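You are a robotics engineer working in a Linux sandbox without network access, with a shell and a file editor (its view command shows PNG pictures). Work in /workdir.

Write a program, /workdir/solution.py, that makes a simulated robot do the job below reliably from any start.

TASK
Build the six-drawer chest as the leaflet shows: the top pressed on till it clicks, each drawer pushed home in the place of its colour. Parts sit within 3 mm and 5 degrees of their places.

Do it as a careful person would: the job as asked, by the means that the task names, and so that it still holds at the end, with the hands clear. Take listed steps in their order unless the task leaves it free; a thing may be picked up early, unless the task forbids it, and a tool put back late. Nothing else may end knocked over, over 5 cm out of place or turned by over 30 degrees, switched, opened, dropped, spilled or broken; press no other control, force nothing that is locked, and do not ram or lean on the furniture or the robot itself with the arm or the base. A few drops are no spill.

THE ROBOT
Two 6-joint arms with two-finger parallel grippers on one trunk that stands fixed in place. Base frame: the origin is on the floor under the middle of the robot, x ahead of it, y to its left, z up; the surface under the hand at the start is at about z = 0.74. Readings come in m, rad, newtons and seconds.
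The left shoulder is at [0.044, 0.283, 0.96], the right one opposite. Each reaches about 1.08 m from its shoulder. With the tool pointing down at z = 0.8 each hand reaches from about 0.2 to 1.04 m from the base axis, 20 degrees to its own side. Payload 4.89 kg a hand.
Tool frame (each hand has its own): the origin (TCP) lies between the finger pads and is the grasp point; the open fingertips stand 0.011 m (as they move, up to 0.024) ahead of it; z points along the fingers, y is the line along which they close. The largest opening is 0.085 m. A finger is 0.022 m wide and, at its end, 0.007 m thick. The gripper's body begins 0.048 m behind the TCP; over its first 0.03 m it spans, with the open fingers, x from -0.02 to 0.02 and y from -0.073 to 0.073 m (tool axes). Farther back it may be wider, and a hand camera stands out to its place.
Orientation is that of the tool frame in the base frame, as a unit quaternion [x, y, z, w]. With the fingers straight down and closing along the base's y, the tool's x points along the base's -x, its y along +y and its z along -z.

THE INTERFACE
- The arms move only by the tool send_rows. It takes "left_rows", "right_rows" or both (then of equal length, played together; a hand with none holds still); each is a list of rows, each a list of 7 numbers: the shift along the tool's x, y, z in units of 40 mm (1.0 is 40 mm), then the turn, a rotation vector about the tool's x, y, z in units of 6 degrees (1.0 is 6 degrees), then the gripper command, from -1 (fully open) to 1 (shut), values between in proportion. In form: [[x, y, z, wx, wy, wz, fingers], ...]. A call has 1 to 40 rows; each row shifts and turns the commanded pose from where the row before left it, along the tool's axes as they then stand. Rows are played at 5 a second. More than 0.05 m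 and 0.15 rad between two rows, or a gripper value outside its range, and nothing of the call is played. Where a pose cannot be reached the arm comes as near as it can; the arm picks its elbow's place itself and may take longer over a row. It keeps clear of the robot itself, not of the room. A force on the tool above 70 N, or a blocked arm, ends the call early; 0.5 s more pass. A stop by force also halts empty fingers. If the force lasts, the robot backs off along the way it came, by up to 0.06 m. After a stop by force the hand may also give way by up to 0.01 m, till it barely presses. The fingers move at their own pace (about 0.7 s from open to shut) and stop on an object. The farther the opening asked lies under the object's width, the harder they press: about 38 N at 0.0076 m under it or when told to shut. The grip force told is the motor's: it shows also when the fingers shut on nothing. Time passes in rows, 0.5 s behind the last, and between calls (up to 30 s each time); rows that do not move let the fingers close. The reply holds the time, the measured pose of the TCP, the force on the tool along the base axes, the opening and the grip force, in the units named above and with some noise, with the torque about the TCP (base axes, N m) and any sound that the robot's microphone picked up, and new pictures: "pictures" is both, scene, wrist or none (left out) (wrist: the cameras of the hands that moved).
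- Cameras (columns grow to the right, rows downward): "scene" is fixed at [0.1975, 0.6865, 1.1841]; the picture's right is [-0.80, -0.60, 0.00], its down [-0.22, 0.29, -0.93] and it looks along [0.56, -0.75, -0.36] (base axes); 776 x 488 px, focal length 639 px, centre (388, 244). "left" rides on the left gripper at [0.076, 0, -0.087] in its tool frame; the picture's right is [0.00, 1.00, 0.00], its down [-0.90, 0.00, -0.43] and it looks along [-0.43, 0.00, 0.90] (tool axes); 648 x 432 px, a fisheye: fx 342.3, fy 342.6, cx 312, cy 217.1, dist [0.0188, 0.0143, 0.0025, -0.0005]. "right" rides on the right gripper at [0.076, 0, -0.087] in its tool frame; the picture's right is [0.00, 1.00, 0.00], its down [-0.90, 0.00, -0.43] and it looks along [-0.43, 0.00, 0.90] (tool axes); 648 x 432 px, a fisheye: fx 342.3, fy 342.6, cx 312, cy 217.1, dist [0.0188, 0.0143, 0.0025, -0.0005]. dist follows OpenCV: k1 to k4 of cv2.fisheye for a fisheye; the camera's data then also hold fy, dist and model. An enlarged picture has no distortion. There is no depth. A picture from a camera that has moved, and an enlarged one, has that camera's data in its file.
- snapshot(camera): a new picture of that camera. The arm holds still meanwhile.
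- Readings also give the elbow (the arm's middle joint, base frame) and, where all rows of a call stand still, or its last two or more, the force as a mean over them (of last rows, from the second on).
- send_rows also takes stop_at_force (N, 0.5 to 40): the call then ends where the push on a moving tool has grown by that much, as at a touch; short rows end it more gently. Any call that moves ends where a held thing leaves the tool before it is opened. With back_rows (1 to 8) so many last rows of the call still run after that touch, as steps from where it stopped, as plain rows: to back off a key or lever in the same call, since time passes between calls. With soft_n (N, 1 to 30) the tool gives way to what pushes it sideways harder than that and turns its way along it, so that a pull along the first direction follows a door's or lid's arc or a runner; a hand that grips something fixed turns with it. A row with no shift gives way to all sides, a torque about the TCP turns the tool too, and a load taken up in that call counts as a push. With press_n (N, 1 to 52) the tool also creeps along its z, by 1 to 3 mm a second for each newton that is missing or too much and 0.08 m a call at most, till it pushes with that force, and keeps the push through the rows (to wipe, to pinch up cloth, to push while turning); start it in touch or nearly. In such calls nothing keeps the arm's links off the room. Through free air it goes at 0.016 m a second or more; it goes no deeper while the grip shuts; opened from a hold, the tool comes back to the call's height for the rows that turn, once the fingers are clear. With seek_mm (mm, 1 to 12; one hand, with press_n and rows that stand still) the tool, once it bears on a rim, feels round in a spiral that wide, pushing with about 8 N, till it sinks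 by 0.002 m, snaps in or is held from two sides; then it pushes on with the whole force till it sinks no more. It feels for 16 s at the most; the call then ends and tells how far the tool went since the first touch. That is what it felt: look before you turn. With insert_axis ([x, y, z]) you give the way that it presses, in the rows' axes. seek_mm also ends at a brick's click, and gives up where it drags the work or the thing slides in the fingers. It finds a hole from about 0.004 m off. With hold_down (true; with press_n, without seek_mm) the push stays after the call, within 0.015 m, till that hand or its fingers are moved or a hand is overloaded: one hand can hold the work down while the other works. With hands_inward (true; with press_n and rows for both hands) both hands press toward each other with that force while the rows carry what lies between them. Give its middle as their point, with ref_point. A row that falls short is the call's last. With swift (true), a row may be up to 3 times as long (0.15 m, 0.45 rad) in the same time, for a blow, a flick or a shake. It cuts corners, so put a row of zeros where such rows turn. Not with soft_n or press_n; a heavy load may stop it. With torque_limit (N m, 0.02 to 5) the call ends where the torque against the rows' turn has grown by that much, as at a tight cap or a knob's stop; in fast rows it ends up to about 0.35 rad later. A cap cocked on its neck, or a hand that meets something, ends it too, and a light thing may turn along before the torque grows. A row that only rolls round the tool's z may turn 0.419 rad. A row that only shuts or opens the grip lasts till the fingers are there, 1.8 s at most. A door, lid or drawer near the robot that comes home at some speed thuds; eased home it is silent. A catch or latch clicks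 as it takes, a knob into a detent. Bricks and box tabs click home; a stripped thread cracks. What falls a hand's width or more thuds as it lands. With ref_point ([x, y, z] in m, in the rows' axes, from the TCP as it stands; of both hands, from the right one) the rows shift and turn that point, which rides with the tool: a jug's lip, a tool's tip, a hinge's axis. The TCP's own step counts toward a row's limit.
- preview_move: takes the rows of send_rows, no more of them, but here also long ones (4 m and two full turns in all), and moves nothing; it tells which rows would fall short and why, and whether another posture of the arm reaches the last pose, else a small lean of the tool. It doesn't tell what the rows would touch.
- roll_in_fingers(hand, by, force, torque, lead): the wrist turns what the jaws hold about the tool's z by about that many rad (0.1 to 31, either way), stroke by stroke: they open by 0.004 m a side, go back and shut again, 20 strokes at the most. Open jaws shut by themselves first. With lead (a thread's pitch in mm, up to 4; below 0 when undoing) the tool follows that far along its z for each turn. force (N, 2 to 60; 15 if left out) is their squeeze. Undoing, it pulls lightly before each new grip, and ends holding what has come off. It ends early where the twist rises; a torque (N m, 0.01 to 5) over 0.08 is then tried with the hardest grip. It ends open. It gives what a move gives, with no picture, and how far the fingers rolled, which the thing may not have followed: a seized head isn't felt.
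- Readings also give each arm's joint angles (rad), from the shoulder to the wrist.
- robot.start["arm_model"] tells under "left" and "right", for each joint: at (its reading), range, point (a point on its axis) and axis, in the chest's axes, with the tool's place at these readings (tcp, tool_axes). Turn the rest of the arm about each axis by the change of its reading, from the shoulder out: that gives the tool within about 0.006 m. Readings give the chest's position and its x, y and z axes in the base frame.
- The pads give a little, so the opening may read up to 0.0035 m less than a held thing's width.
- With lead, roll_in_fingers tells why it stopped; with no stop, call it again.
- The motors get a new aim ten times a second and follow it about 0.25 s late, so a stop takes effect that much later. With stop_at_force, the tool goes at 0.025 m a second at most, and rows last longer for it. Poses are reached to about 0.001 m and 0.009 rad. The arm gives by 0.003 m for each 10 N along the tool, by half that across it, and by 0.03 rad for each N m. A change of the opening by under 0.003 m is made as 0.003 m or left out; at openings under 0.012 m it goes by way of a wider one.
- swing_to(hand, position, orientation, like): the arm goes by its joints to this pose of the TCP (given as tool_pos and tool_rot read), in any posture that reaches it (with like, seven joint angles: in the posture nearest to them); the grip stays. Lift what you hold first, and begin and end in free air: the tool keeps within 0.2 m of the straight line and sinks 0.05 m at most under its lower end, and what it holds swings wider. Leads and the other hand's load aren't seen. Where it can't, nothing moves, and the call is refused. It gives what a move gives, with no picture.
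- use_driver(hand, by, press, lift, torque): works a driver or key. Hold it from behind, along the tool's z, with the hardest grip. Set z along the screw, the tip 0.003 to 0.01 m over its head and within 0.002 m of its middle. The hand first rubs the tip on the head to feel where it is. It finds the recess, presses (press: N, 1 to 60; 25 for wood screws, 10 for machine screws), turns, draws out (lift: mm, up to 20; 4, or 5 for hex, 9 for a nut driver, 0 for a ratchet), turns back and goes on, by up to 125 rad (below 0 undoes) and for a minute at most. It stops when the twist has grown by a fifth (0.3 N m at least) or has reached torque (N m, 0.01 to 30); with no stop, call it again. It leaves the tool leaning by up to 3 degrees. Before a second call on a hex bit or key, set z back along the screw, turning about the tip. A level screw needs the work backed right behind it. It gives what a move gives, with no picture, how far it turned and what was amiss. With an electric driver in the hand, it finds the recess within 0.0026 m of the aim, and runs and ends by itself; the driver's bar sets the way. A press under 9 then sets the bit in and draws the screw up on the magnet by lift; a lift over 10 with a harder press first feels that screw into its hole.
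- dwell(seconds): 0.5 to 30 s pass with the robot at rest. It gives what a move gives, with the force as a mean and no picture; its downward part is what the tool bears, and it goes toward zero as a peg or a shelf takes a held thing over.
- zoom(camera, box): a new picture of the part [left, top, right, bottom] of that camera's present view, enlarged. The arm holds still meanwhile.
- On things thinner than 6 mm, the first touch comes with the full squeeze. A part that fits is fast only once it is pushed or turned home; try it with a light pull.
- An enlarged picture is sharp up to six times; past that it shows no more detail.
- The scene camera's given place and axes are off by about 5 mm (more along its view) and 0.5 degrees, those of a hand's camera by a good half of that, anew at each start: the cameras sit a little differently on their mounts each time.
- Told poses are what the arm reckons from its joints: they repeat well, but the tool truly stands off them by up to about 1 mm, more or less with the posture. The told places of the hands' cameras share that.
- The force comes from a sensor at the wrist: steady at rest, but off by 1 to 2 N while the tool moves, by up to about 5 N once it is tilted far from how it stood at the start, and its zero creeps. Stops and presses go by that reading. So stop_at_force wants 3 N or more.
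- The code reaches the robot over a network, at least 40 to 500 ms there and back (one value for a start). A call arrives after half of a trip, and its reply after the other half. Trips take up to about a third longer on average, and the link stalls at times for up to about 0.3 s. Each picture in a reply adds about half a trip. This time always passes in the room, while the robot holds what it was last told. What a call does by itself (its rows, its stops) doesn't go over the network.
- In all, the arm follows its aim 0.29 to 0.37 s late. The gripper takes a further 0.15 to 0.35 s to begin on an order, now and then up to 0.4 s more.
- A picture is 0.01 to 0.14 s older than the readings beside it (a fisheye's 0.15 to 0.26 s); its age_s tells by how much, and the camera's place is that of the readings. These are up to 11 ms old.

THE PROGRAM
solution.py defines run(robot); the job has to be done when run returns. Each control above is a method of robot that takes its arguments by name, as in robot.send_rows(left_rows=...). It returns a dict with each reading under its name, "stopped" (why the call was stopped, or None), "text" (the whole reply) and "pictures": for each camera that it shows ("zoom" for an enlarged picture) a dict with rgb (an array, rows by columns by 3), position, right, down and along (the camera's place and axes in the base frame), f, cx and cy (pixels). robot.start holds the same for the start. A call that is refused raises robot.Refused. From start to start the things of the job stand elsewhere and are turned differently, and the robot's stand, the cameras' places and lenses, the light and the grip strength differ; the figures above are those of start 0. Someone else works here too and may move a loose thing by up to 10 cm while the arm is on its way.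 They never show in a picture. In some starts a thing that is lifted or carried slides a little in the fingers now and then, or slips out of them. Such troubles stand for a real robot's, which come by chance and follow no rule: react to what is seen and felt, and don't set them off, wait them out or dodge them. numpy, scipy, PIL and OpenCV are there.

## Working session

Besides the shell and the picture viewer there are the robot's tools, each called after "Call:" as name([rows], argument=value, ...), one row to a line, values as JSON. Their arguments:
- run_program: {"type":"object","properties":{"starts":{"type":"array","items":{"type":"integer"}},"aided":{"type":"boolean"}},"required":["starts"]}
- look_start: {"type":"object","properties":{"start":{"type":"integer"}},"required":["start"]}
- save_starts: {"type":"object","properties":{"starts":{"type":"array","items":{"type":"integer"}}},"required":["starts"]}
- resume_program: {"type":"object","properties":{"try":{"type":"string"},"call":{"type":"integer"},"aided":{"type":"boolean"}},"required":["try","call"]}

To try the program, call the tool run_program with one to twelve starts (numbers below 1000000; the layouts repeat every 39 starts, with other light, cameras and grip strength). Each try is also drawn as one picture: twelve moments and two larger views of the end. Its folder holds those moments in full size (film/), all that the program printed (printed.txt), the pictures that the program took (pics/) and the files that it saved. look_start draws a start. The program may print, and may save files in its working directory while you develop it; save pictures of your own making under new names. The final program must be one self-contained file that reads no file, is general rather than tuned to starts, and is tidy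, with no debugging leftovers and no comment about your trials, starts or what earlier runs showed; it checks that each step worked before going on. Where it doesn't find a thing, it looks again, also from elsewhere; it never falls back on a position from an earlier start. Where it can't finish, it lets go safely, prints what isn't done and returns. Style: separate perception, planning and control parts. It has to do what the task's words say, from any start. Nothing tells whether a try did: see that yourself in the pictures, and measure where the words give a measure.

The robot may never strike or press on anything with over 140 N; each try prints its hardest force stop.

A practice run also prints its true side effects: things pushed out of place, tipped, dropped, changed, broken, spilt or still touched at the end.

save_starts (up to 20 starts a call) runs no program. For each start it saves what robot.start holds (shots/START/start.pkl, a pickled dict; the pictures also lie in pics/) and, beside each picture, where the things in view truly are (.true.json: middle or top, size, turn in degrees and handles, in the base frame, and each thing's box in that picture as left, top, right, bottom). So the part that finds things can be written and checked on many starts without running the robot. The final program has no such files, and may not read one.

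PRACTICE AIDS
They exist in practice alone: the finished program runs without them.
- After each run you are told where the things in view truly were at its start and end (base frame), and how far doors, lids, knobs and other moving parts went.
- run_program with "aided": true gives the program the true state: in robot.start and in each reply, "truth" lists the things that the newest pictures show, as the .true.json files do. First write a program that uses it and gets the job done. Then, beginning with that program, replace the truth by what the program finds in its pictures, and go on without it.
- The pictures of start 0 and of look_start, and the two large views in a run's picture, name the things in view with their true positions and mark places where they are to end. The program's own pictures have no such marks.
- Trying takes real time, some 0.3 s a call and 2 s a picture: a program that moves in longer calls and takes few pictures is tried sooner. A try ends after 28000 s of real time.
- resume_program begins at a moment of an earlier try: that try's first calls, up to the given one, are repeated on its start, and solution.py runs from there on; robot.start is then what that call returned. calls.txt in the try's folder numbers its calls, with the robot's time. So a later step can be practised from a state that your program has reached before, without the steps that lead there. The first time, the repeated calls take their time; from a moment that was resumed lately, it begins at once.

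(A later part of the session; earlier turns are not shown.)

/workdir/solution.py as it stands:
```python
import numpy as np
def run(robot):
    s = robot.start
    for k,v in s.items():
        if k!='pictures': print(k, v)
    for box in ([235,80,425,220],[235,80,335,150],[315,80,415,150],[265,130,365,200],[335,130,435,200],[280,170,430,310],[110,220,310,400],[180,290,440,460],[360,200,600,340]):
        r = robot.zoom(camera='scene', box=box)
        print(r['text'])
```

View /tmp/m_scene0.png

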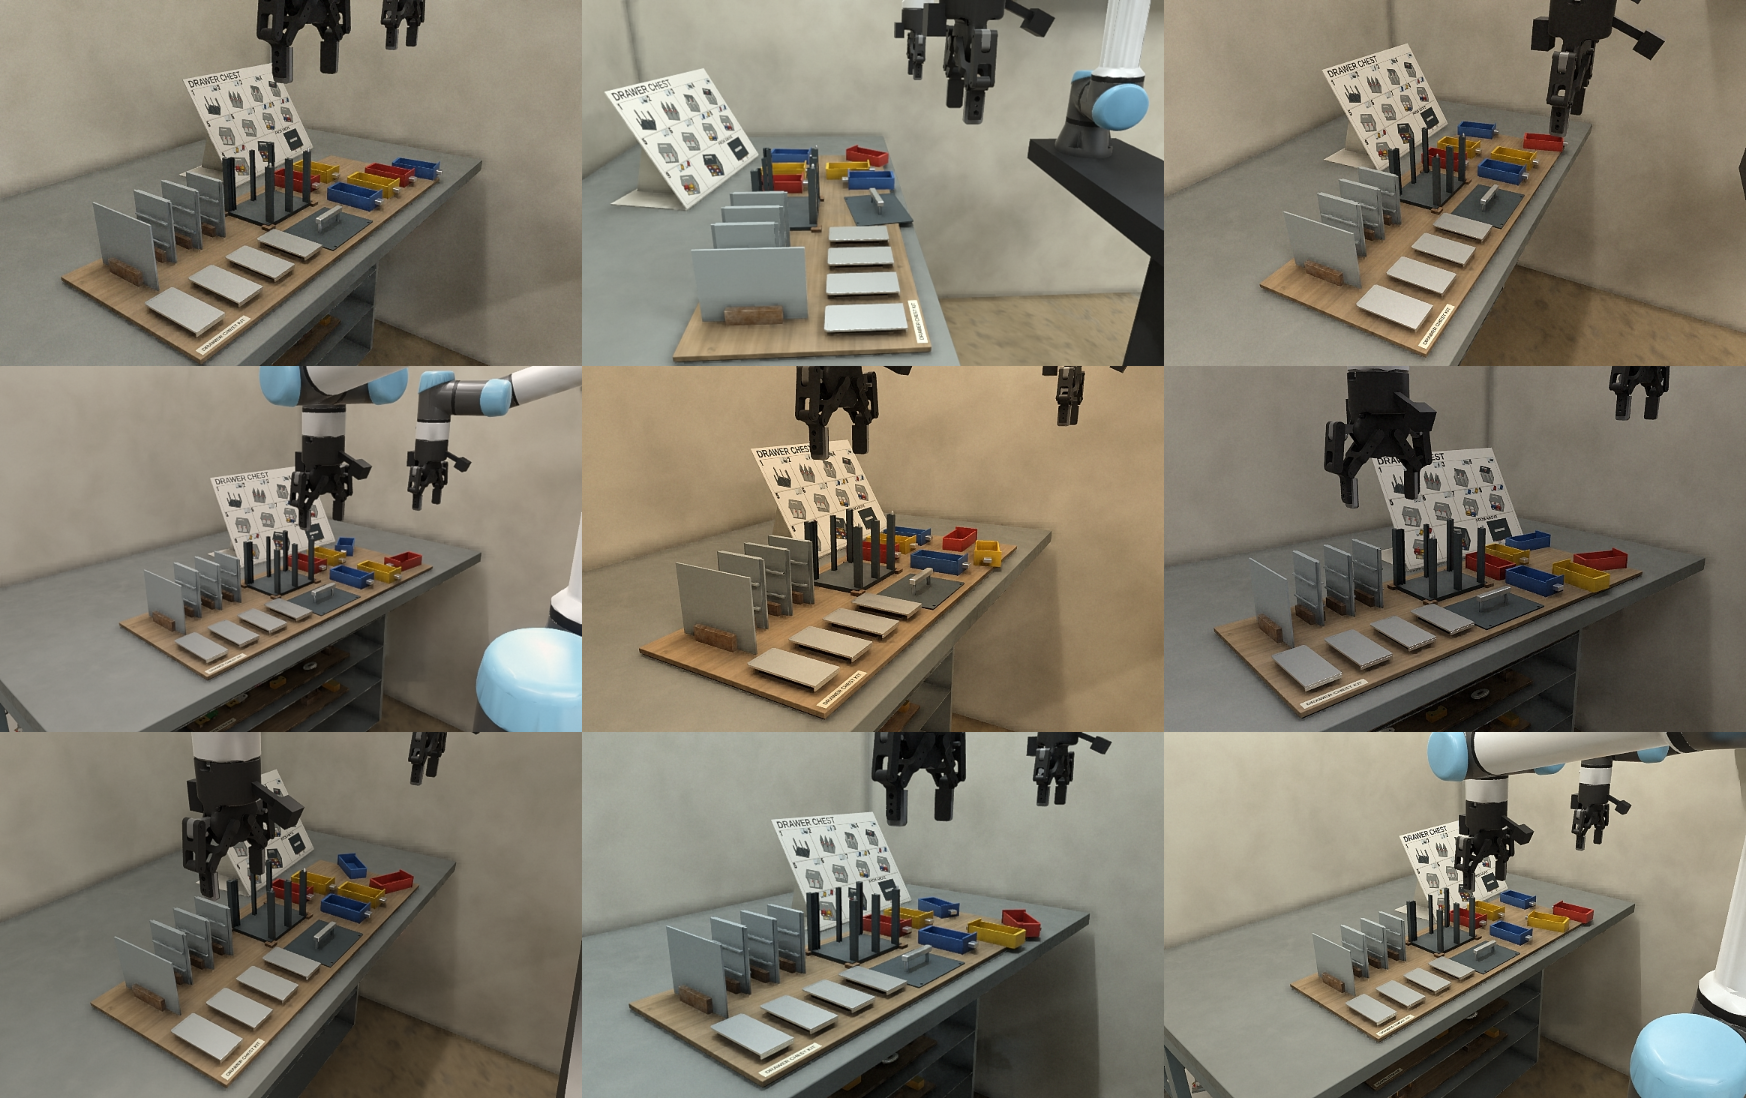

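```bash
cd /workdir; cat > /tmp/v2.py <<'EOF'
import json, pickle, glob, numpy as np, cv2
for s in range(20):
    th={}
    for c in ('scene','left','right'):
        for t in json.load(open(f'shots/{s}/pics/000_{c}.true.json'))['things']:
            th[(t['name'],tuple(t['centre']))]=t
    st=pickle.load(open(f'shots/{s}/start.pkl','rb'))
    b=[t for t in th.values() if t['name']=='back sheet'][0]['centre']
    o=np.array([b[0]-0.83+0.816,b[1]-0.291-0.07,0])
    print('---',s,'frame',o.round(3),st['left_tool_rot'],st['right_tool_rot'],st['left_joint angles'],st['right_joint angles'])
    l=[]
    for k,t in sorted(th.items()):
        c=(np.array(t['centre'])-o).round(3)
        l.append(f"{t['name'].replace('small ','').replace('chest ','').replace(' drawer','').replace('ribbed ','')[:4]}({c[0]*1000:.0f},{c[1]*1000:.0f},{t['yaw']:.0f})")
    print('   ',' '.join(l))
EOF
python3 /tmp/v2.py
```

```text
--- 0 frame [ 0.816 -0.07   0.   ] [0.0, 1.0, 0.0, -0.001] [0.0, 1.0, 0.0, 0.0] [0.113, -0.056, 0.0, 1.693, 1.637, 1.571, 0.113] [0.126, 0.159, 0.0, 1.471, 1.63, 1.571, 0.126]
    back(14,361,0) fram(0,0,-90) shel(-144,122,-90) shel(-144,208,-90) shel(-144,294,-90) shel(-144,380,-90) top(-155,0,-90) upri(34,160,-90) upri(34,222,-90) upri(34,284,-90) blue(-172,-423,-84) blue(-137,-150,-90) red(-137,-334,-90) red(33,-150,-90) yell(-137,-242,-90) yell(33,-242,-90)
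--- 1 frame [ 0.866 -0.12   0.   ] [0.0, 1.0, 0.0, 0.0] [0.0, 1.0, 0.0, 0.0] [0.084, 0.161, 0.0, 1.602, 1.763, 1.571, 0.084] [-0.148, 0.042, 0.0, 1.831, 1.873, 1.571, -0.148]
    back(14,361,0) kit (-61,0,-90) shel(-144,122,-90) shel(-144,208,-90) shel(-144,294,-90) shel(-144,380,-90) top(-190,-20,100) upri(34,160,-90) upri(34,222,-90) upri(34,284,-90) blue(-179,-167,90) blue(28,-374,-96) red(-182,-369,53) red(33,-150,-90) yell(-137,-242,-90) yell(33,-242,-90)
--- 2 frame [ 0.866 -0.02   0.   ] [-0.001, 1.0, 0.0, 0.0] [0.0, 1.0, 0.0, -0.001] [0.124, -0.035, 0.0, 1.77, 1.735, 1.571, 0.126] [0.017, 0.07, 0.0, 1.628, 1.696, 1.571, 0.017]
    back(14,361,0) shel(-144,122,-90) shel(-144,208,-90) shel(-144,294,-90) shel(-144,380,-90) top(-155,-0,-90) upri(34,160,-90) upri(34,222,-90) upri(34,284,-90) blue(-137,-150,-90) blue(42,-397,-81) red(-179,-394,-76) red(33,-150,-90) yell(-137,-242,-90) yell(33,-242,-90)
--- 3 frame [ 0.866 -0.02   0.   ] [0.0, 1.0, 0.0, 0.0] [0.0, 1.0, 0.0, 0.0] [0.141, -0.002, 0.0, 1.824, 1.824, 1.571, 0.141] [0.206, 0.091, 0.0, 1.826, 1.916, 1.571, 0.206]
    back(14,361,0) kit (-61,-0,-90) shel(-144,122,-90) shel(-144,208,-90) shel(-144,294,-90) shel(-144,380,-90) top(-155,-0,-90) upri(34,160,-90) upri(34,222,-90) upri(34,284,-90) blue(-137,-150,-90) blue(55,-359,-147) red(-167,-356,174) red(33,-150,-90) yell(-169,-237,-90) yell(33,-242,-90)
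--- 4 frame [ 0.866 -0.02   0.   ] [0.0, 1.0, 0.0, 0.0] [0.0, 1.0, 0.0, 0.0] [-0.01, 0.326, 0.0, 1.431, 1.758, 1.571, -0.01] [0.096, -0.061, 0.0, 1.81, 1.749, 1.571, 0.096]
    back(14,361,0) kit (-61,-0,-90) shel(-144,122,-90) shel(-144,208,-90) shel(-144,294,-90) shel(-144,380,-90) top(-155,-0,-90) upri(34,160,-90) upri(34,222,-90) upri(34,284,-90) blue(-137,-150,-90) blue(33,-334,-90) red(-99,-367,2) red(33,-150,-90) yell(-202,-265,-161) yell(33,-242,-90)
--- 5 frame [ 0.866 -0.02   0.   ] [0.0, 1.0, 0.0, 0.001] [0.0, 1.0, 0.001, 0.0] [0.021, 0.248, 0.0, 1.62, 1.869, 1.573, 0.021] [0.234, 0.066, 0.0, 1.571, 1.639, 1.569, 0.236]
    back(14,361,0) kit (-61,-0,-90) shel(-144,122,-90) shel(-144,208,-90) shel(-144,294,-90) shel(-144,380,-90) top(-155,-0,-90) upri(34,160,-90) upri(34,222,-90) upri(34,284,-90) blue(-137,-150,-90) blue(81,-388,-8) red(-147,-387,-23) red(9,-154,86) yell(-173,-250,85) yell(33,-242,-90)
--- 6 frame [ 0.816 -0.02   0.   ] [0.0, 1.0, 0.0, 0.0] [0.001, 1.0, 0.0, 0.0] [-0.105, 0.103, 0.0, 1.655, 1.759, 1.571, -0.105] [0.229, 0.061, 0.0, 1.574, 1.635, 1.571, 0.23]
    back(14,361,0) shel(-144,122,-90) shel(-144,208,-90) shel(-144,294,-90) shel(-144,380,-90) top(-155,-0,-90) upri(34,160,-90) upri(34,222,-90) upri(34,284,-90) blue(-137,-150,-90) blue(-16,-410,46) red(-171,-366,-28) red(33,-150,-90) yell(-137,-242,-90) yell(12,-236,-88)
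--- 7 frame [ 0.866 -0.07   0.   ] [0.0, 1.0, 0.0, -0.001] [0.001, 1.0, 0.0, 0.0] [0.166, 0.016, 0.0, 1.759, 1.773, 1.571, 0.166] [-0.075, 0.049, 0.0, 1.723, 1.772, 1.571, -0.075]
    back(14,361,0) shel(-144,122,-90) shel(-144,208,-90) shel(-144,294,-90) shel(-144,380,-90) top(-155,0,-90) upri(34,160,-90) upri(34,222,-90) upri(34,284,-90) blue(-137,-150,-90) blue(34,-378,-111) red(-195,-381,43) red(33,-150,-90) yell(-186,-257,89) yell(33,-242,-90)
--- 8 frame [ 0.866 -0.02   0.   ] [0.0, 1.0, 0.0, 0.0] [0.0, 1.0, 0.0, 0.0] [0.136, -0.017, 0.0, 1.78, 1.761, 1.571, 0.136] [0.087, 0.052, 0.0, 1.754, 1.806, 1.571, 0.087]
    back(14,361,0) shel(-144,122,-90) shel(-144,208,-90) shel(-144,294,-90) shel(-144,380,-90) top(-155,-0,-90) upri(34,160,-90) upri(34,222,-90) upri(34,284,-90) blue(-137,-150,-90) blue(16,-394,-93) red(-176,-413,93) red(33,-150,-90) yell(-159,-292,103) yell(33,-242,-90)
--- 9 frame [ 0.866 -0.02   0.   ] [0.0, 1.0, 0.0, 0.0] [0.0, 1.0, 0.0, 0.0] [-0.115, 0.124, 0.0, 1.531, 1.655, 1.571, -0.115] [-0.023, 0.11, 0.0, 1.712, 1.822, 1.571, -0.023]
    back(14,361,0) shel(-144,122,-90) shel(-144,208,-90) shel(-144,294,-90) shel(-144,380,-90) top(-155,-0,-90) upri(34,160,-90) upri(34,222,-90) upri(34,284,-90) blue(-137,-150,-90) blue(35,-403,56) red(-124,-409,-120) red(33,-150,-90) yell(-137,-242,-90) yell(33,-242,-90)
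--- 10 frame [ 0.866 -0.07   0.   ] [-0.003, 1.0, -0.004, 0.0] [0.0, 1.0, 0.0, 0.0] [0.026, 0.047, 0.0, 1.763, 1.81, 1.564, 0.035] [0.026, 0.028, 0.0, 1.778, 1.806, 1.571, 0.026]
    back(14,361,0) shel(-144,122,-90) shel(-144,208,-90) shel(-144,294,-90) shel(-144,380,-90) top(-155,0,-90) upri(34,160,-90) upri(34,222,-90) upri(34,284,-90) blue(-137,-150,-90) blue(20,-428,-100) red(-148,-351,115) red(33,-150,-90) yell(-137,-242,-90) yell(34,-292,-76)
--- 11 frame [ 0.816 -0.12   0.   ] [0.0, 1.0, 0.0, 0.0] [0.0, 1.0, -0.001, 0.0] [0.171, 0.003, 0.0, 1.634, 1.635, 1.571, 0.171] [-0.14, 0.377, 0.0, 1.415, 1.792, 1.573, -0.14]
    back(14,361,0) fram(0,0,-90) shel(-144,122,-90) shel(-144,208,-90) shel(-144,294,-90) shel(-144,380,-90) top(-155,0,-90) upri(34,160,-90) upri(34,222,-90) upri(34,284,-90) blue(-137,-150,-90) blue(34,-395,-123) red(-130,-371,-60) red(44,-142,100) yell(-161,-245,-96) yell(33,-242,-90)
--- 12 frame [ 0.866 -0.12   0.   ] [0.0, 1.0, 0.0, 0.0] [0.0, 1.0, 0.001, 0.0] [0.003, 0.281, 0.0, 1.445, 1.724, 1.571, 0.003] [-0.012, 0.023, 0.0, 1.857, 1.878, 1.569, -0.012]
    back(14,361,0) kit (-61,0,-90) shel(-144,122,-90) shel(-144,208,-90) shel(-144,294,-90) shel(-144,380,-90) top(-155,0,-90) upri(34,160,-90) upri(34,222,-90) upri(34,284,-90) blue(-136,-150,-90) blue(60,-393,156) red(-119,-373,-72) red(34,-150,-90) yell(-136,-242,-90) yell(31,-273,-93)
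--- 13 frame [ 0.816 -0.02   0.   ] [0.0, 1.0, 0.0, 0.0] [0.0, 1.0, 0.0, 0.0] [-0.03, 0.024, 0.0, 1.855, 1.88, 1.571, -0.03] [0.093, 0.173, 0.0, 1.55, 1.723, 1.571, 0.093]
    back(14,361,0) fram(0,-0,-90) shel(-144,122,-90) shel(-144,208,-90) shel(-144,294,-90) shel(-144,380,-90) top(-155,-0,-90) upri(34,160,-90) upri(34,222,-90) upri(34,284,-90) blue(-137,-150,-90) blue(60,-386,6) red(-83,-352,-134) red(33,-150,-90) yell(-137,-242,-90) yell(33,-242,-90)
--- 14 frame [ 0.816 -0.07   0.   ] [0.0, 1.0, 0.0, 0.0] [0.001, 1.0, 0.0, -0.001] [0.04, 0.211, 0.0, 1.635, 1.847, 1.571, 0.04] [-0.016, 0.089, 0.0, 1.719, 1.806, 1.571, -0.014]
    back(14,361,0) kit (-61,0,-90) shel(-144,122,-90) shel(-144,208,-90) shel(-144,294,-90) shel(-144,380,-90) top(-155,0,-90) upri(34,160,-90) upri(34,222,-90) upri(34,284,-90) blue(-137,-150,-90) blue(60,-376,12) red(-143,-367,92) red(33,-150,-90) yell(-168,-287,90) yell(33,-242,-90)
--- 15 frame [ 0.866 -0.02   0.   ] [0.0, 1.0, 0.0, 0.0] [0.0, 1.0, 0.0, 0.0] [0.073, 0.14, 0.0, 1.543, 1.684, 1.571, 0.073] [0.042, 0.154, 0.0, 1.726, 1.881, 1.571, 0.044]
    back(14,361,0) kit (-61,-0,-90) shel(-144,122,-90) shel(-144,208,-90) shel(-144,294,-90) shel(-144,380,-90) top(-187,-17,84) upri(34,160,-90) upri(34,222,-90) upri(34,284,-90) blue(-137,-150,-90) blue(33,-334,-90) red(-29,-424,74) red(33,-150,-90) yell(-137,-242,-90) yell(32,-243,84)
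--- 16 frame [ 0.816 -0.17   0.   ] [0.0, 1.0, 0.0, 0.0] [0.0, 1.0, 0.0, 0.0] [0.36, 0.237, 0.0, 1.604, 1.841, 1.571, 0.36] [-0.049, 0.115, 0.0, 1.642, 1.758, 1.571, -0.049]
    back(14,361,0) fram(0,-0,-90) shel(-144,122,-90) shel(-144,208,-90) shel(-144,294,-90) shel(-144,380,-90) top(-155,-0,-90) upri(34,160,-90) upri(34,222,-90) upri(34,284,-90) blue(-116,-140,-83) blue(11,-369,141) red(-123,-395,180) red(33,-150,-90) yell(-137,-242,-90) yell(33,-242,-90)
--- 17 frame [ 0.816 -0.12   0.   ] [0.001, 1.0, 0.0, 0.0] [0.0, 1.0, 0.0, 0.0] [0.166, -0.003, 0.0, 1.639, 1.634, 1.571, 0.166] [-0.084, -0.023, 0.0, 1.772, 1.749, 1.571, -0.084]
    back(14,361,0) kit (-61,0,-90) shel(-144,122,-90) shel(-144,208,-90) shel(-144,294,-90) shel(-144,380,-90) top(-155,0,-90) upri(34,160,-90) upri(34,222,-90) upri(34,284,-90) blue(-137,-150,-90) blue(84,-369,-179) red(-37,-435,107) red(33,-150,-90) yell(-176,-403,155) yell(33,-242,-90)
--- 18 frame [ 0.816 -0.12   0.   ] [0.001, 1.0, 0.0, 0.0] [0.0, 1.0, 0.0, 0.0] [0.22, 0.07, 0.0, 1.71, 1.78, 1.571, 0.218] [-0.026, 0.141, 0.0, 1.758, 1.899, 1.571, -0.028]
    back(14,361,0) kit (-61,0,-90) shel(-144,122,-90) shel(-144,208,-90) shel(-144,294,-90) shel(-144,380,-90) top(-155,0,-90) upri(34,160,-90) upri(34,222,-90) upri(34,284,-90) blue(-187,-149,-71) blue(58,-398,-36) red(-86,-402,139) red(33,-150,-90) yell(-137,-242,-90) yell(33,-242,-90)
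--- 19 frame [ 0.816 -0.07   0.   ] [0.0, 1.0, 0.001, 0.0] [0.0, 1.0, 0.0, 0.0] [-0.836, -0.312, 0.0, 2.08, 1.77, 1.571, -0.836] [0.086, 0.147, 0.0, 1.735, 1.881, 1.571, 0.086]
    back(14,361,0) kit (-61,0,-90) shel(-144,122,-90) shel(-144,208,-90) shel(-144,294,-90) shel(-144,380,-90) top(-155,0,-90) upri(34,160,-90) upri(34,222,-90) upri(34,284,-90) blue(-31,-425,-90) blue(33,-334,-90) red(-137,-299,79) red(33,-150,-90) yell(-116,-185,-85) yell(43,-238,86)
```

View /tmp/m_right0.png

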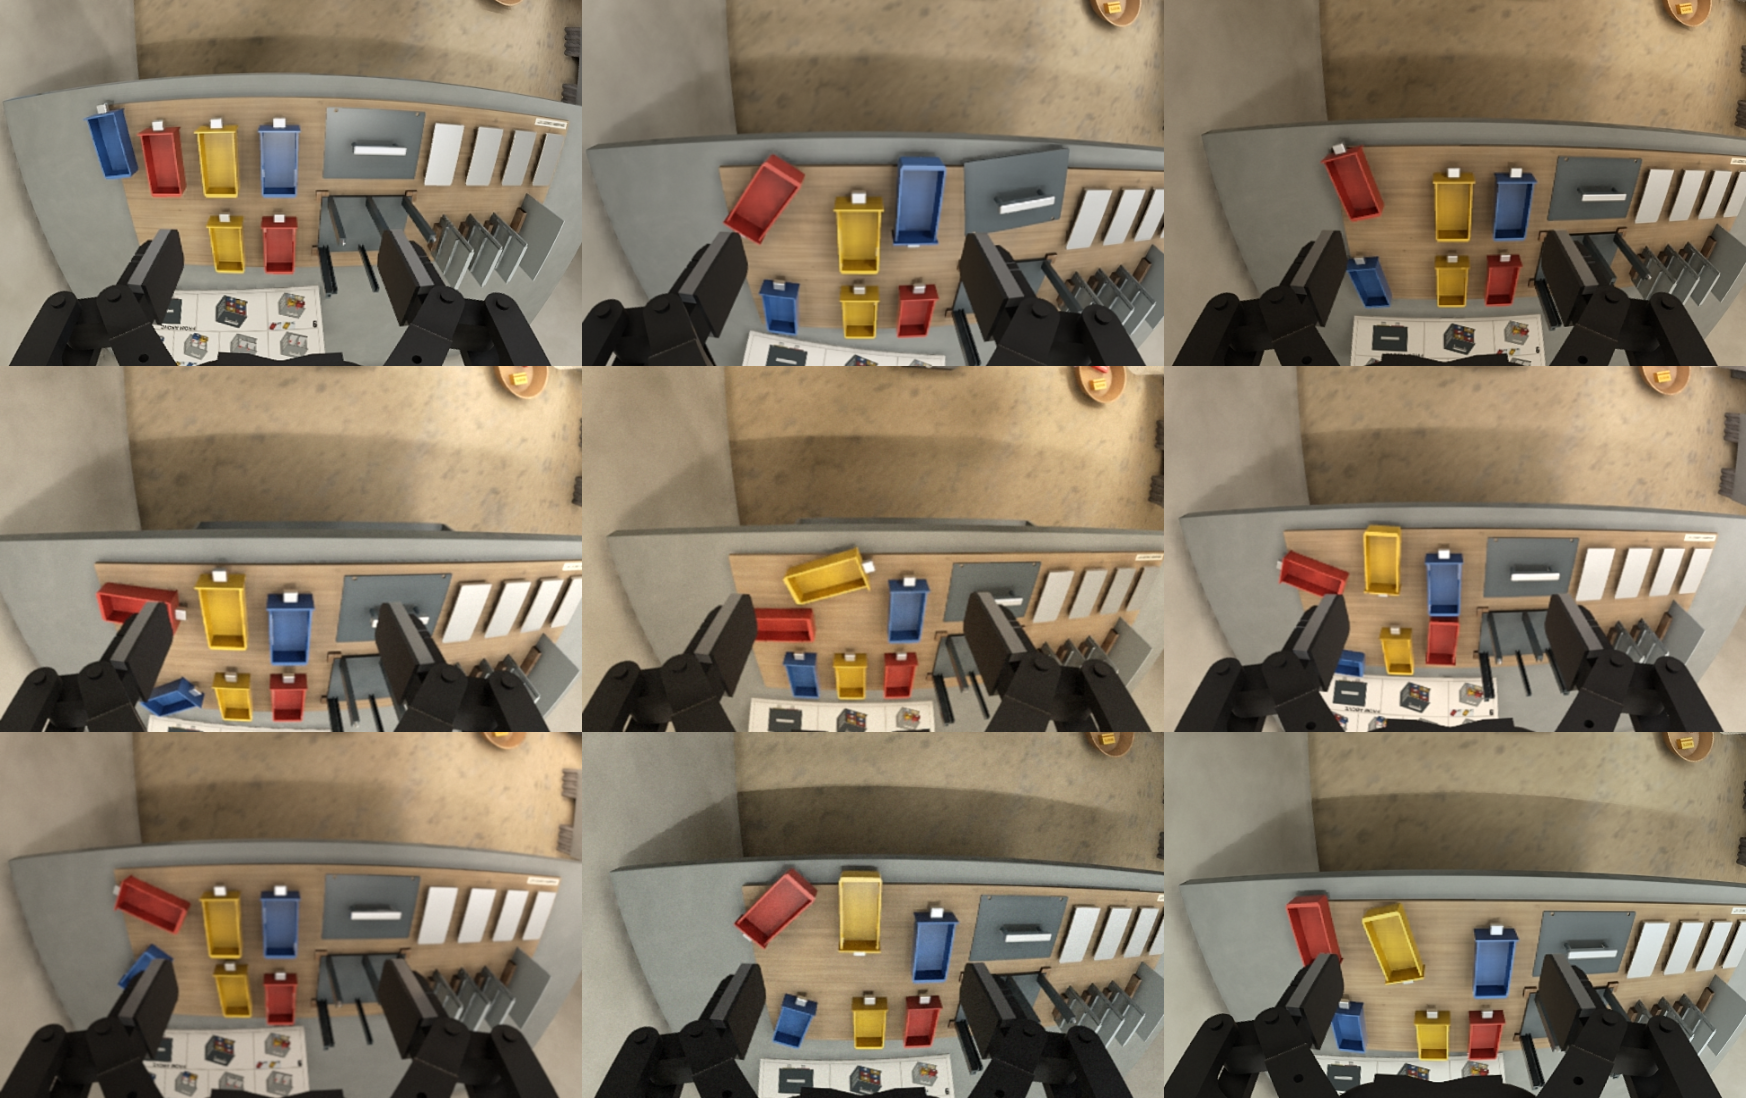

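```bash
mkdir -p /workdir/dev; cd /workdir; cat > dev/base.py <<'EOF'
import numpy as np, cv2
from scipy.spatial.transform import Rotation as Rot
DOWN = np.array([[-1.,0,0],[0,1,0],[0,0,-1]])
def rz(d): return Rot.from_euler('z',d,degrees=True).as_matrix()
def ry(d): return Rot.from_euler('y',d,degrees=True).as_matrix()
def rx(d): return Rot.from_euler('x',d,degrees=True).as_matrix()
def ori(yaw=0,pitch=0,roll=0):
    "pitch>0: fingers lean forward (+x)"
    return rz(yaw)@rx(roll)@ry(-pitch)@DOWN
class Arm:
    def __init__(s,robot,hand):
        s.r=robot; s.h=hand; s.g=-1; s.upd(robot.start)
    def upd(s,rep):
        s.rep=rep
        s.p=np.array(rep[s.h+'_tool_pos']); s.R=Rot.from_quat(rep[s.h+'_tool_rot']).as_matrix()
        s.f=np.array(rep[s.h+'_ft_force']); s.gap=rep[s.h+'_finger_gap']
    def rows(s,p,R,g,step=0.04,astep=0.12,p0=None,R0=None):
        p0=s.p if p0 is None else p0; R0=s.R if R0 is None else R0
        rv=Rot.from_matrix(R0.T@R).as_rotvec(); d=np.array(p)-p0
        n=max(1,int(np.ceil(max(np.linalg.norm(d)/step,np.linalg.norm(rv)/astep))))
        out=[]
        for i in range(n):
            Ri=R0@Rot.from_rotvec(rv*i/n).as_matrix()
            out.append([*(Ri.T@d/n/0.04),*(np.degrees(rv/n)/6),g])
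        return [[float(v) for v in r] for r in out]
    def go(s,p=None,R=None,g=None,step=0.04,astep=0.12,still=0,**kw):
        p=s.p if p is None else np.array(p,float); R=s.R if R is None else R
        if g is not None: s.g=g
        rows=s.rows(p,R,s.g,step,astep)+[[0,0,0,0,0,0,s.g]]*still
        for i in range(0,len(rows),40):
            rep=s.r.send_rows(**{s.h+'_rows':rows[i:i+40]},pictures='none',**kw); s.upd(rep)
            if rep['stopped']: print('STOP',rep['stopped']); break
        print(s.h,'at',s.p.round(4),'err',((s.p-p)*1000).round(1),np.degrees(Rot.from_matrix(s.R@R.T).as_rotvec()).round(2),'f',s.f,'gap',s.gap,'q',rep[s.h+'_joint angles'])
        return rep
    def look(s,target,R,dist,**kw):
        cam=np.array([0.076,0,-0.087]); al=np.array([-0.43,0,0.903])
        return s.go(np.array(target)-R@(cam+al*dist),R,**kw)
    def snap(s): return s.r.snapshot(camera=s.h)['pictures'][s.h]
    def zoom(s,box): return s.r.zoom(camera=s.h,box=[int(b) for b in box])['pictures']['zoom']
    def zat(s,P,w=160):
        pic=s.snap(); u,v=project(pic,np.array([P]))[0]
        return s.zoom([u-w/2,v-w/3,u+w/2,v+w/3])
def project(pic,P):
    M=np.array([pic['right'],pic['down'],pic['along']]); q=(np.asarray(P)-pic['position'])@M.T
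    if pic.get('model')=='fisheye':
        r=np.hypot(q[:,0],q[:,1])+1e-12; t=np.arctan2(r,q[:,2]); k=pic['dist']
        td=t*(1+k[0]*t**2+k[1]*t**4+k[2]*t**6+k[3]*t**8)
        return np.c_[pic['f']*td*q[:,0]/r+pic['cx'],pic['fy']*td*q[:,1]/r+pic['cy']]
    return np.c_[pic['f']*q[:,0]/q[:,2]+pic['cx'],pic['f']*q[:,1]/q[:,2]+pic['cy']]
EOF
cat > dev/e1.py <<'EOF'
def run(robot):
    L=Arm(robot,'left'); R=Arm(robot,'right')
    L.go([0.5,0.45,1.15])
    R.go([0.72,-0.3,1.1],ori(0,35))
    p=R.snap(); print({k:v for k,v in p.items() if k!='rgb'})
    z=R.zoom([162,30,462,230]); print({k:v for k,v in z.items() if k!='rgb'}, z['rgb'].shape)
    R.go([0.80,-0.3,1.0],ori(0,45))
    R.snap()
    R.zoom([162,30,462,230])
    # frame from the top
    R.look([0.816,-0.07,0.87],ori(0,-25),0.25)
    R.snap(); R.zoom([162,117,462,317])
    R.zat([0.816+0.05,-0.07+0.07,0.88],100)
    R.zat([0.816+0.05,-0.07,0.88],100)
    R.zat([0.816-0.05,-0.07+0.07,0.88],100)
    R.zat([0.816-0.05,-0.07,0.88],100)
    robot.snapshot(camera='scene')
EOF
cat dev/base.py dev/e1.py > solution.py
```

```text
(no output)
```

Call:
run_program(starts=[0], aided=true)

```text
start 0: the program ran to its end; ended at 10 s after 19 calls; force stops 0; side effects: none; picture: runs/003_start0/film.png
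truly, at the start (base frame, m): ribbed upright middle [0.85, 0.09, 0.811], turned -90.0 degrees; ribbed upright middle [0.85, 0.152, 0.811], turned -90.0 degrees; ribbed upright middle [0.85, 0.214, 0.811], turned -90.0 degrees; back sheet middle [0.83, 0.291, 0.811], turned 0.0 degrees; chest shelf middle [0.672, 0.052, 0.763], turned -90.0 degrees; chest shelf middle [0.672, 0.138, 0.763], turned -90.0 degrees; chest shelf middle [0.672, 0.224, 0.763], turned -90.0 degrees; chest shelf middle [0.672, 0.31, 0.763], turned -90.0 degrees; small yellow drawer middle [0.849, -0.312, 0.77], turned -90.0 degrees; small blue drawer middle [0.679, -0.22, 0.77], turned -90.0 degrees; small blue drawer middle [0.644, -0.493, 0.77], turned -84.0 degrees; small red drawer middle [0.849, -0.22, 0.77], turned -90.0 degrees; small red drawer middle [0.679, -0.404, 0.77], turned -90.0 degrees; small yellow drawer middle [0.679, -0.312, 0.77], turned -90.0 degrees; chest top middle [0.661, -0.07, 0.77], turned -90.0 degrees; chest frame middle [0.816, -0.07, 0.821], turned -90.0 degrees
truly, at the end (base frame, m): ribbed upright middle [0.85, 0.09, 0.811], turned -90.0 degrees; ribbed upright middle [0.85, 0.152, 0.811], turned -90.0 degrees; ribbed upright middle [0.85, 0.214, 0.811], turned -90.0 degrees; back sheet middle [0.83, 0.291, 0.811], turned 0.0 degrees; chest shelf middle [0.672, 0.052, 0.763], turned -90.0 degrees; chest shelf middle [0.672, 0.138, 0.763], turned -90.0 degrees; chest shelf middle [0.672, 0.224, 0.763], turned -90.0 degrees; chest shelf middle [0.672, 0.31, 0.763], turned -90.0 degrees; small yellow drawer middle [0.849, -0.312, 0.77], turned -90.0 degrees; small blue drawer middle [0.679, -0.22, 0.77], turned -90.0 degrees; small blue drawer middle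 [0.644, -0.493, 0.77], turned -84.0 degrees; small red drawer middle [0.849, -0.22, 0.77], turned -90.0 degrees; small red drawer middle [0.679, -0.404, 0.77], turned -90.0 degrees; small yellow drawer middle [0.679, -0.312, 0.77], turned -90.0 degrees; chest top middle [0.661, -0.07, 0.77], turned -90.0 degrees; chest frame middle [0.816, -0.07, 0.821], turned -90.0 degrees
left at [0.4999 0.4503 1.1504] err [-0.1  0.3  0.4] [-0.23 -0.11  0.  ] f [ 0.1 -0.2 -0.4] gap 0.0852 q [-0.38, -0.169, 0.0, 1.705, 1.534, 1.567, -0.379]
right at [ 0.7196 -0.3006  1.1006] err [-0.4 -0.6  0.6] [-0.03  0.09  0.11] f [-1.2  0.8  0.6] gap 0.0852 q [-0.028, 0.162, 0.0, 1.766, 2.538, 1.553, -0.024]
{'position': array([ 0.6078, -0.3013,  1.129 ]), 'right': array([-8.e-04,  1.e+00,  2.e-04]), 'down': array([4.932e-01, 3.000e-04, 8.700e-01]), 'along': array([ 8.700e-01,  8.000e-04, -4.932e-01]), 'f': 342.3, 'cx': 312.0, 'cy': 217.1, 'fy': 342.6, 'dist': array([ 0.0188,  0.0143,  0.0025, -0.0005]), 'model': 'fisheye', 'age_s': 0.206}
{'position': array([ 0.6076, -0.3011,  1.129 ]), 'right': array([-8.e-04,  1.e+00, -0.e+00]), 'down': array([4.926e-01, 5.000e-04, 8.703e-01]), 'along': array([ 8.703e-01,  7.000e-04, -4.926e-01]), 'f': 625.2, 'cx': 323.8, 'cy': 513.0, 'age_s': 0.216} (648, 648, 3)
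right at [ 0.8004 -0.3002  0.9997] err [ 0.4 -0.2 -0.3] [ 0.21 -0.03  0.09] f [-0.4  0.5  0.7] gap 0.0852 q [-0.026, 0.454, 0.0, 1.78, 3.019, 1.548, -0.017]
right at [ 0.8366 -0.1208  1.0057] err [ -9.5 -50.8  -3.4] [  0.04 -15.6   -0.36] f [-0.1  0.  -0.4] gap 0.0852 q [0.195, 1.175, 0.0, 0.04, 1.056, 1.536, 0.199]
```

```bash
cd /workdir; cat > dev/mont.py <<'EOF'
import sys, cv2, numpy as np
def mont(files,out='/tmp/m.png',cols=3,size=648):
    ims=[]
    for f in files:
        im=cv2.imread(f); s=size/max(im.shape[:2]); im=cv2.resize(im,None,fx=s,fy=s,interpolation=cv2.INTER_AREA if s<1 else cv2.INTER_CUBIC)
        cv2.putText(im,f.split('/')[-1],(5,18),0,0.6,(255,0,255),2); ims.append(im)
    h=max(i.shape[0] for i in ims)
    ims=[cv2.copyMakeBorder(i,0,h-i.shape[0],0,size-i.shape[1],cv2.BORDER_CONSTANT) for i in ims]
    while len(ims)%cols: ims.append(ims[0]*0)
    cv2.imwrite(out,np.vstack([np.hstack(ims[i:i+cols]) for i in range(0,len(ims),cols)]))
if __name__=='__main__':
    a=sys.argv[1:]; mont(a[3:],a[0],int(a[1]),int(a[2]))
EOF
ls runs/003_start0/pics/*.png; python3 dev/mont.py /tmp/m.png 2 800 $(ls runs/003_start0/pics/*.png | sed -n 4,7p); python3 dev/mont.py /tmp/m2.png 3 648 $(ls runs/003_start0/pics/*.png | sed -n '8,$p')
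```

```text
runs/003_start0/pics/000_left.png
runs/003_start0/pics/000_right.png
runs/003_start0/pics/000_scene.png
runs/003_start0/pics/003_right.png
runs/003_start0/pics/004_zoom.png
runs/003_start0/pics/007_right.png
runs/003_start0/pics/008_zoom.png
runs/003_start0/pics/010_right.png
runs/003_start0/pics/011_zoom.png
runs/003_start0/pics/012_right.png
runs/003_start0/pics/013_zoom.png
runs/003_start0/pics/014_right.png
runs/003_start0/pics/015_zoom.png
runs/003_start0/pics/016_right.png
runs/003_start0/pics/017_zoom.png
runs/003_start0/pics/018_right.png
runs/003_start0/pics/019_zoom.png
runs/003_start0/pics/020_scene.png
```

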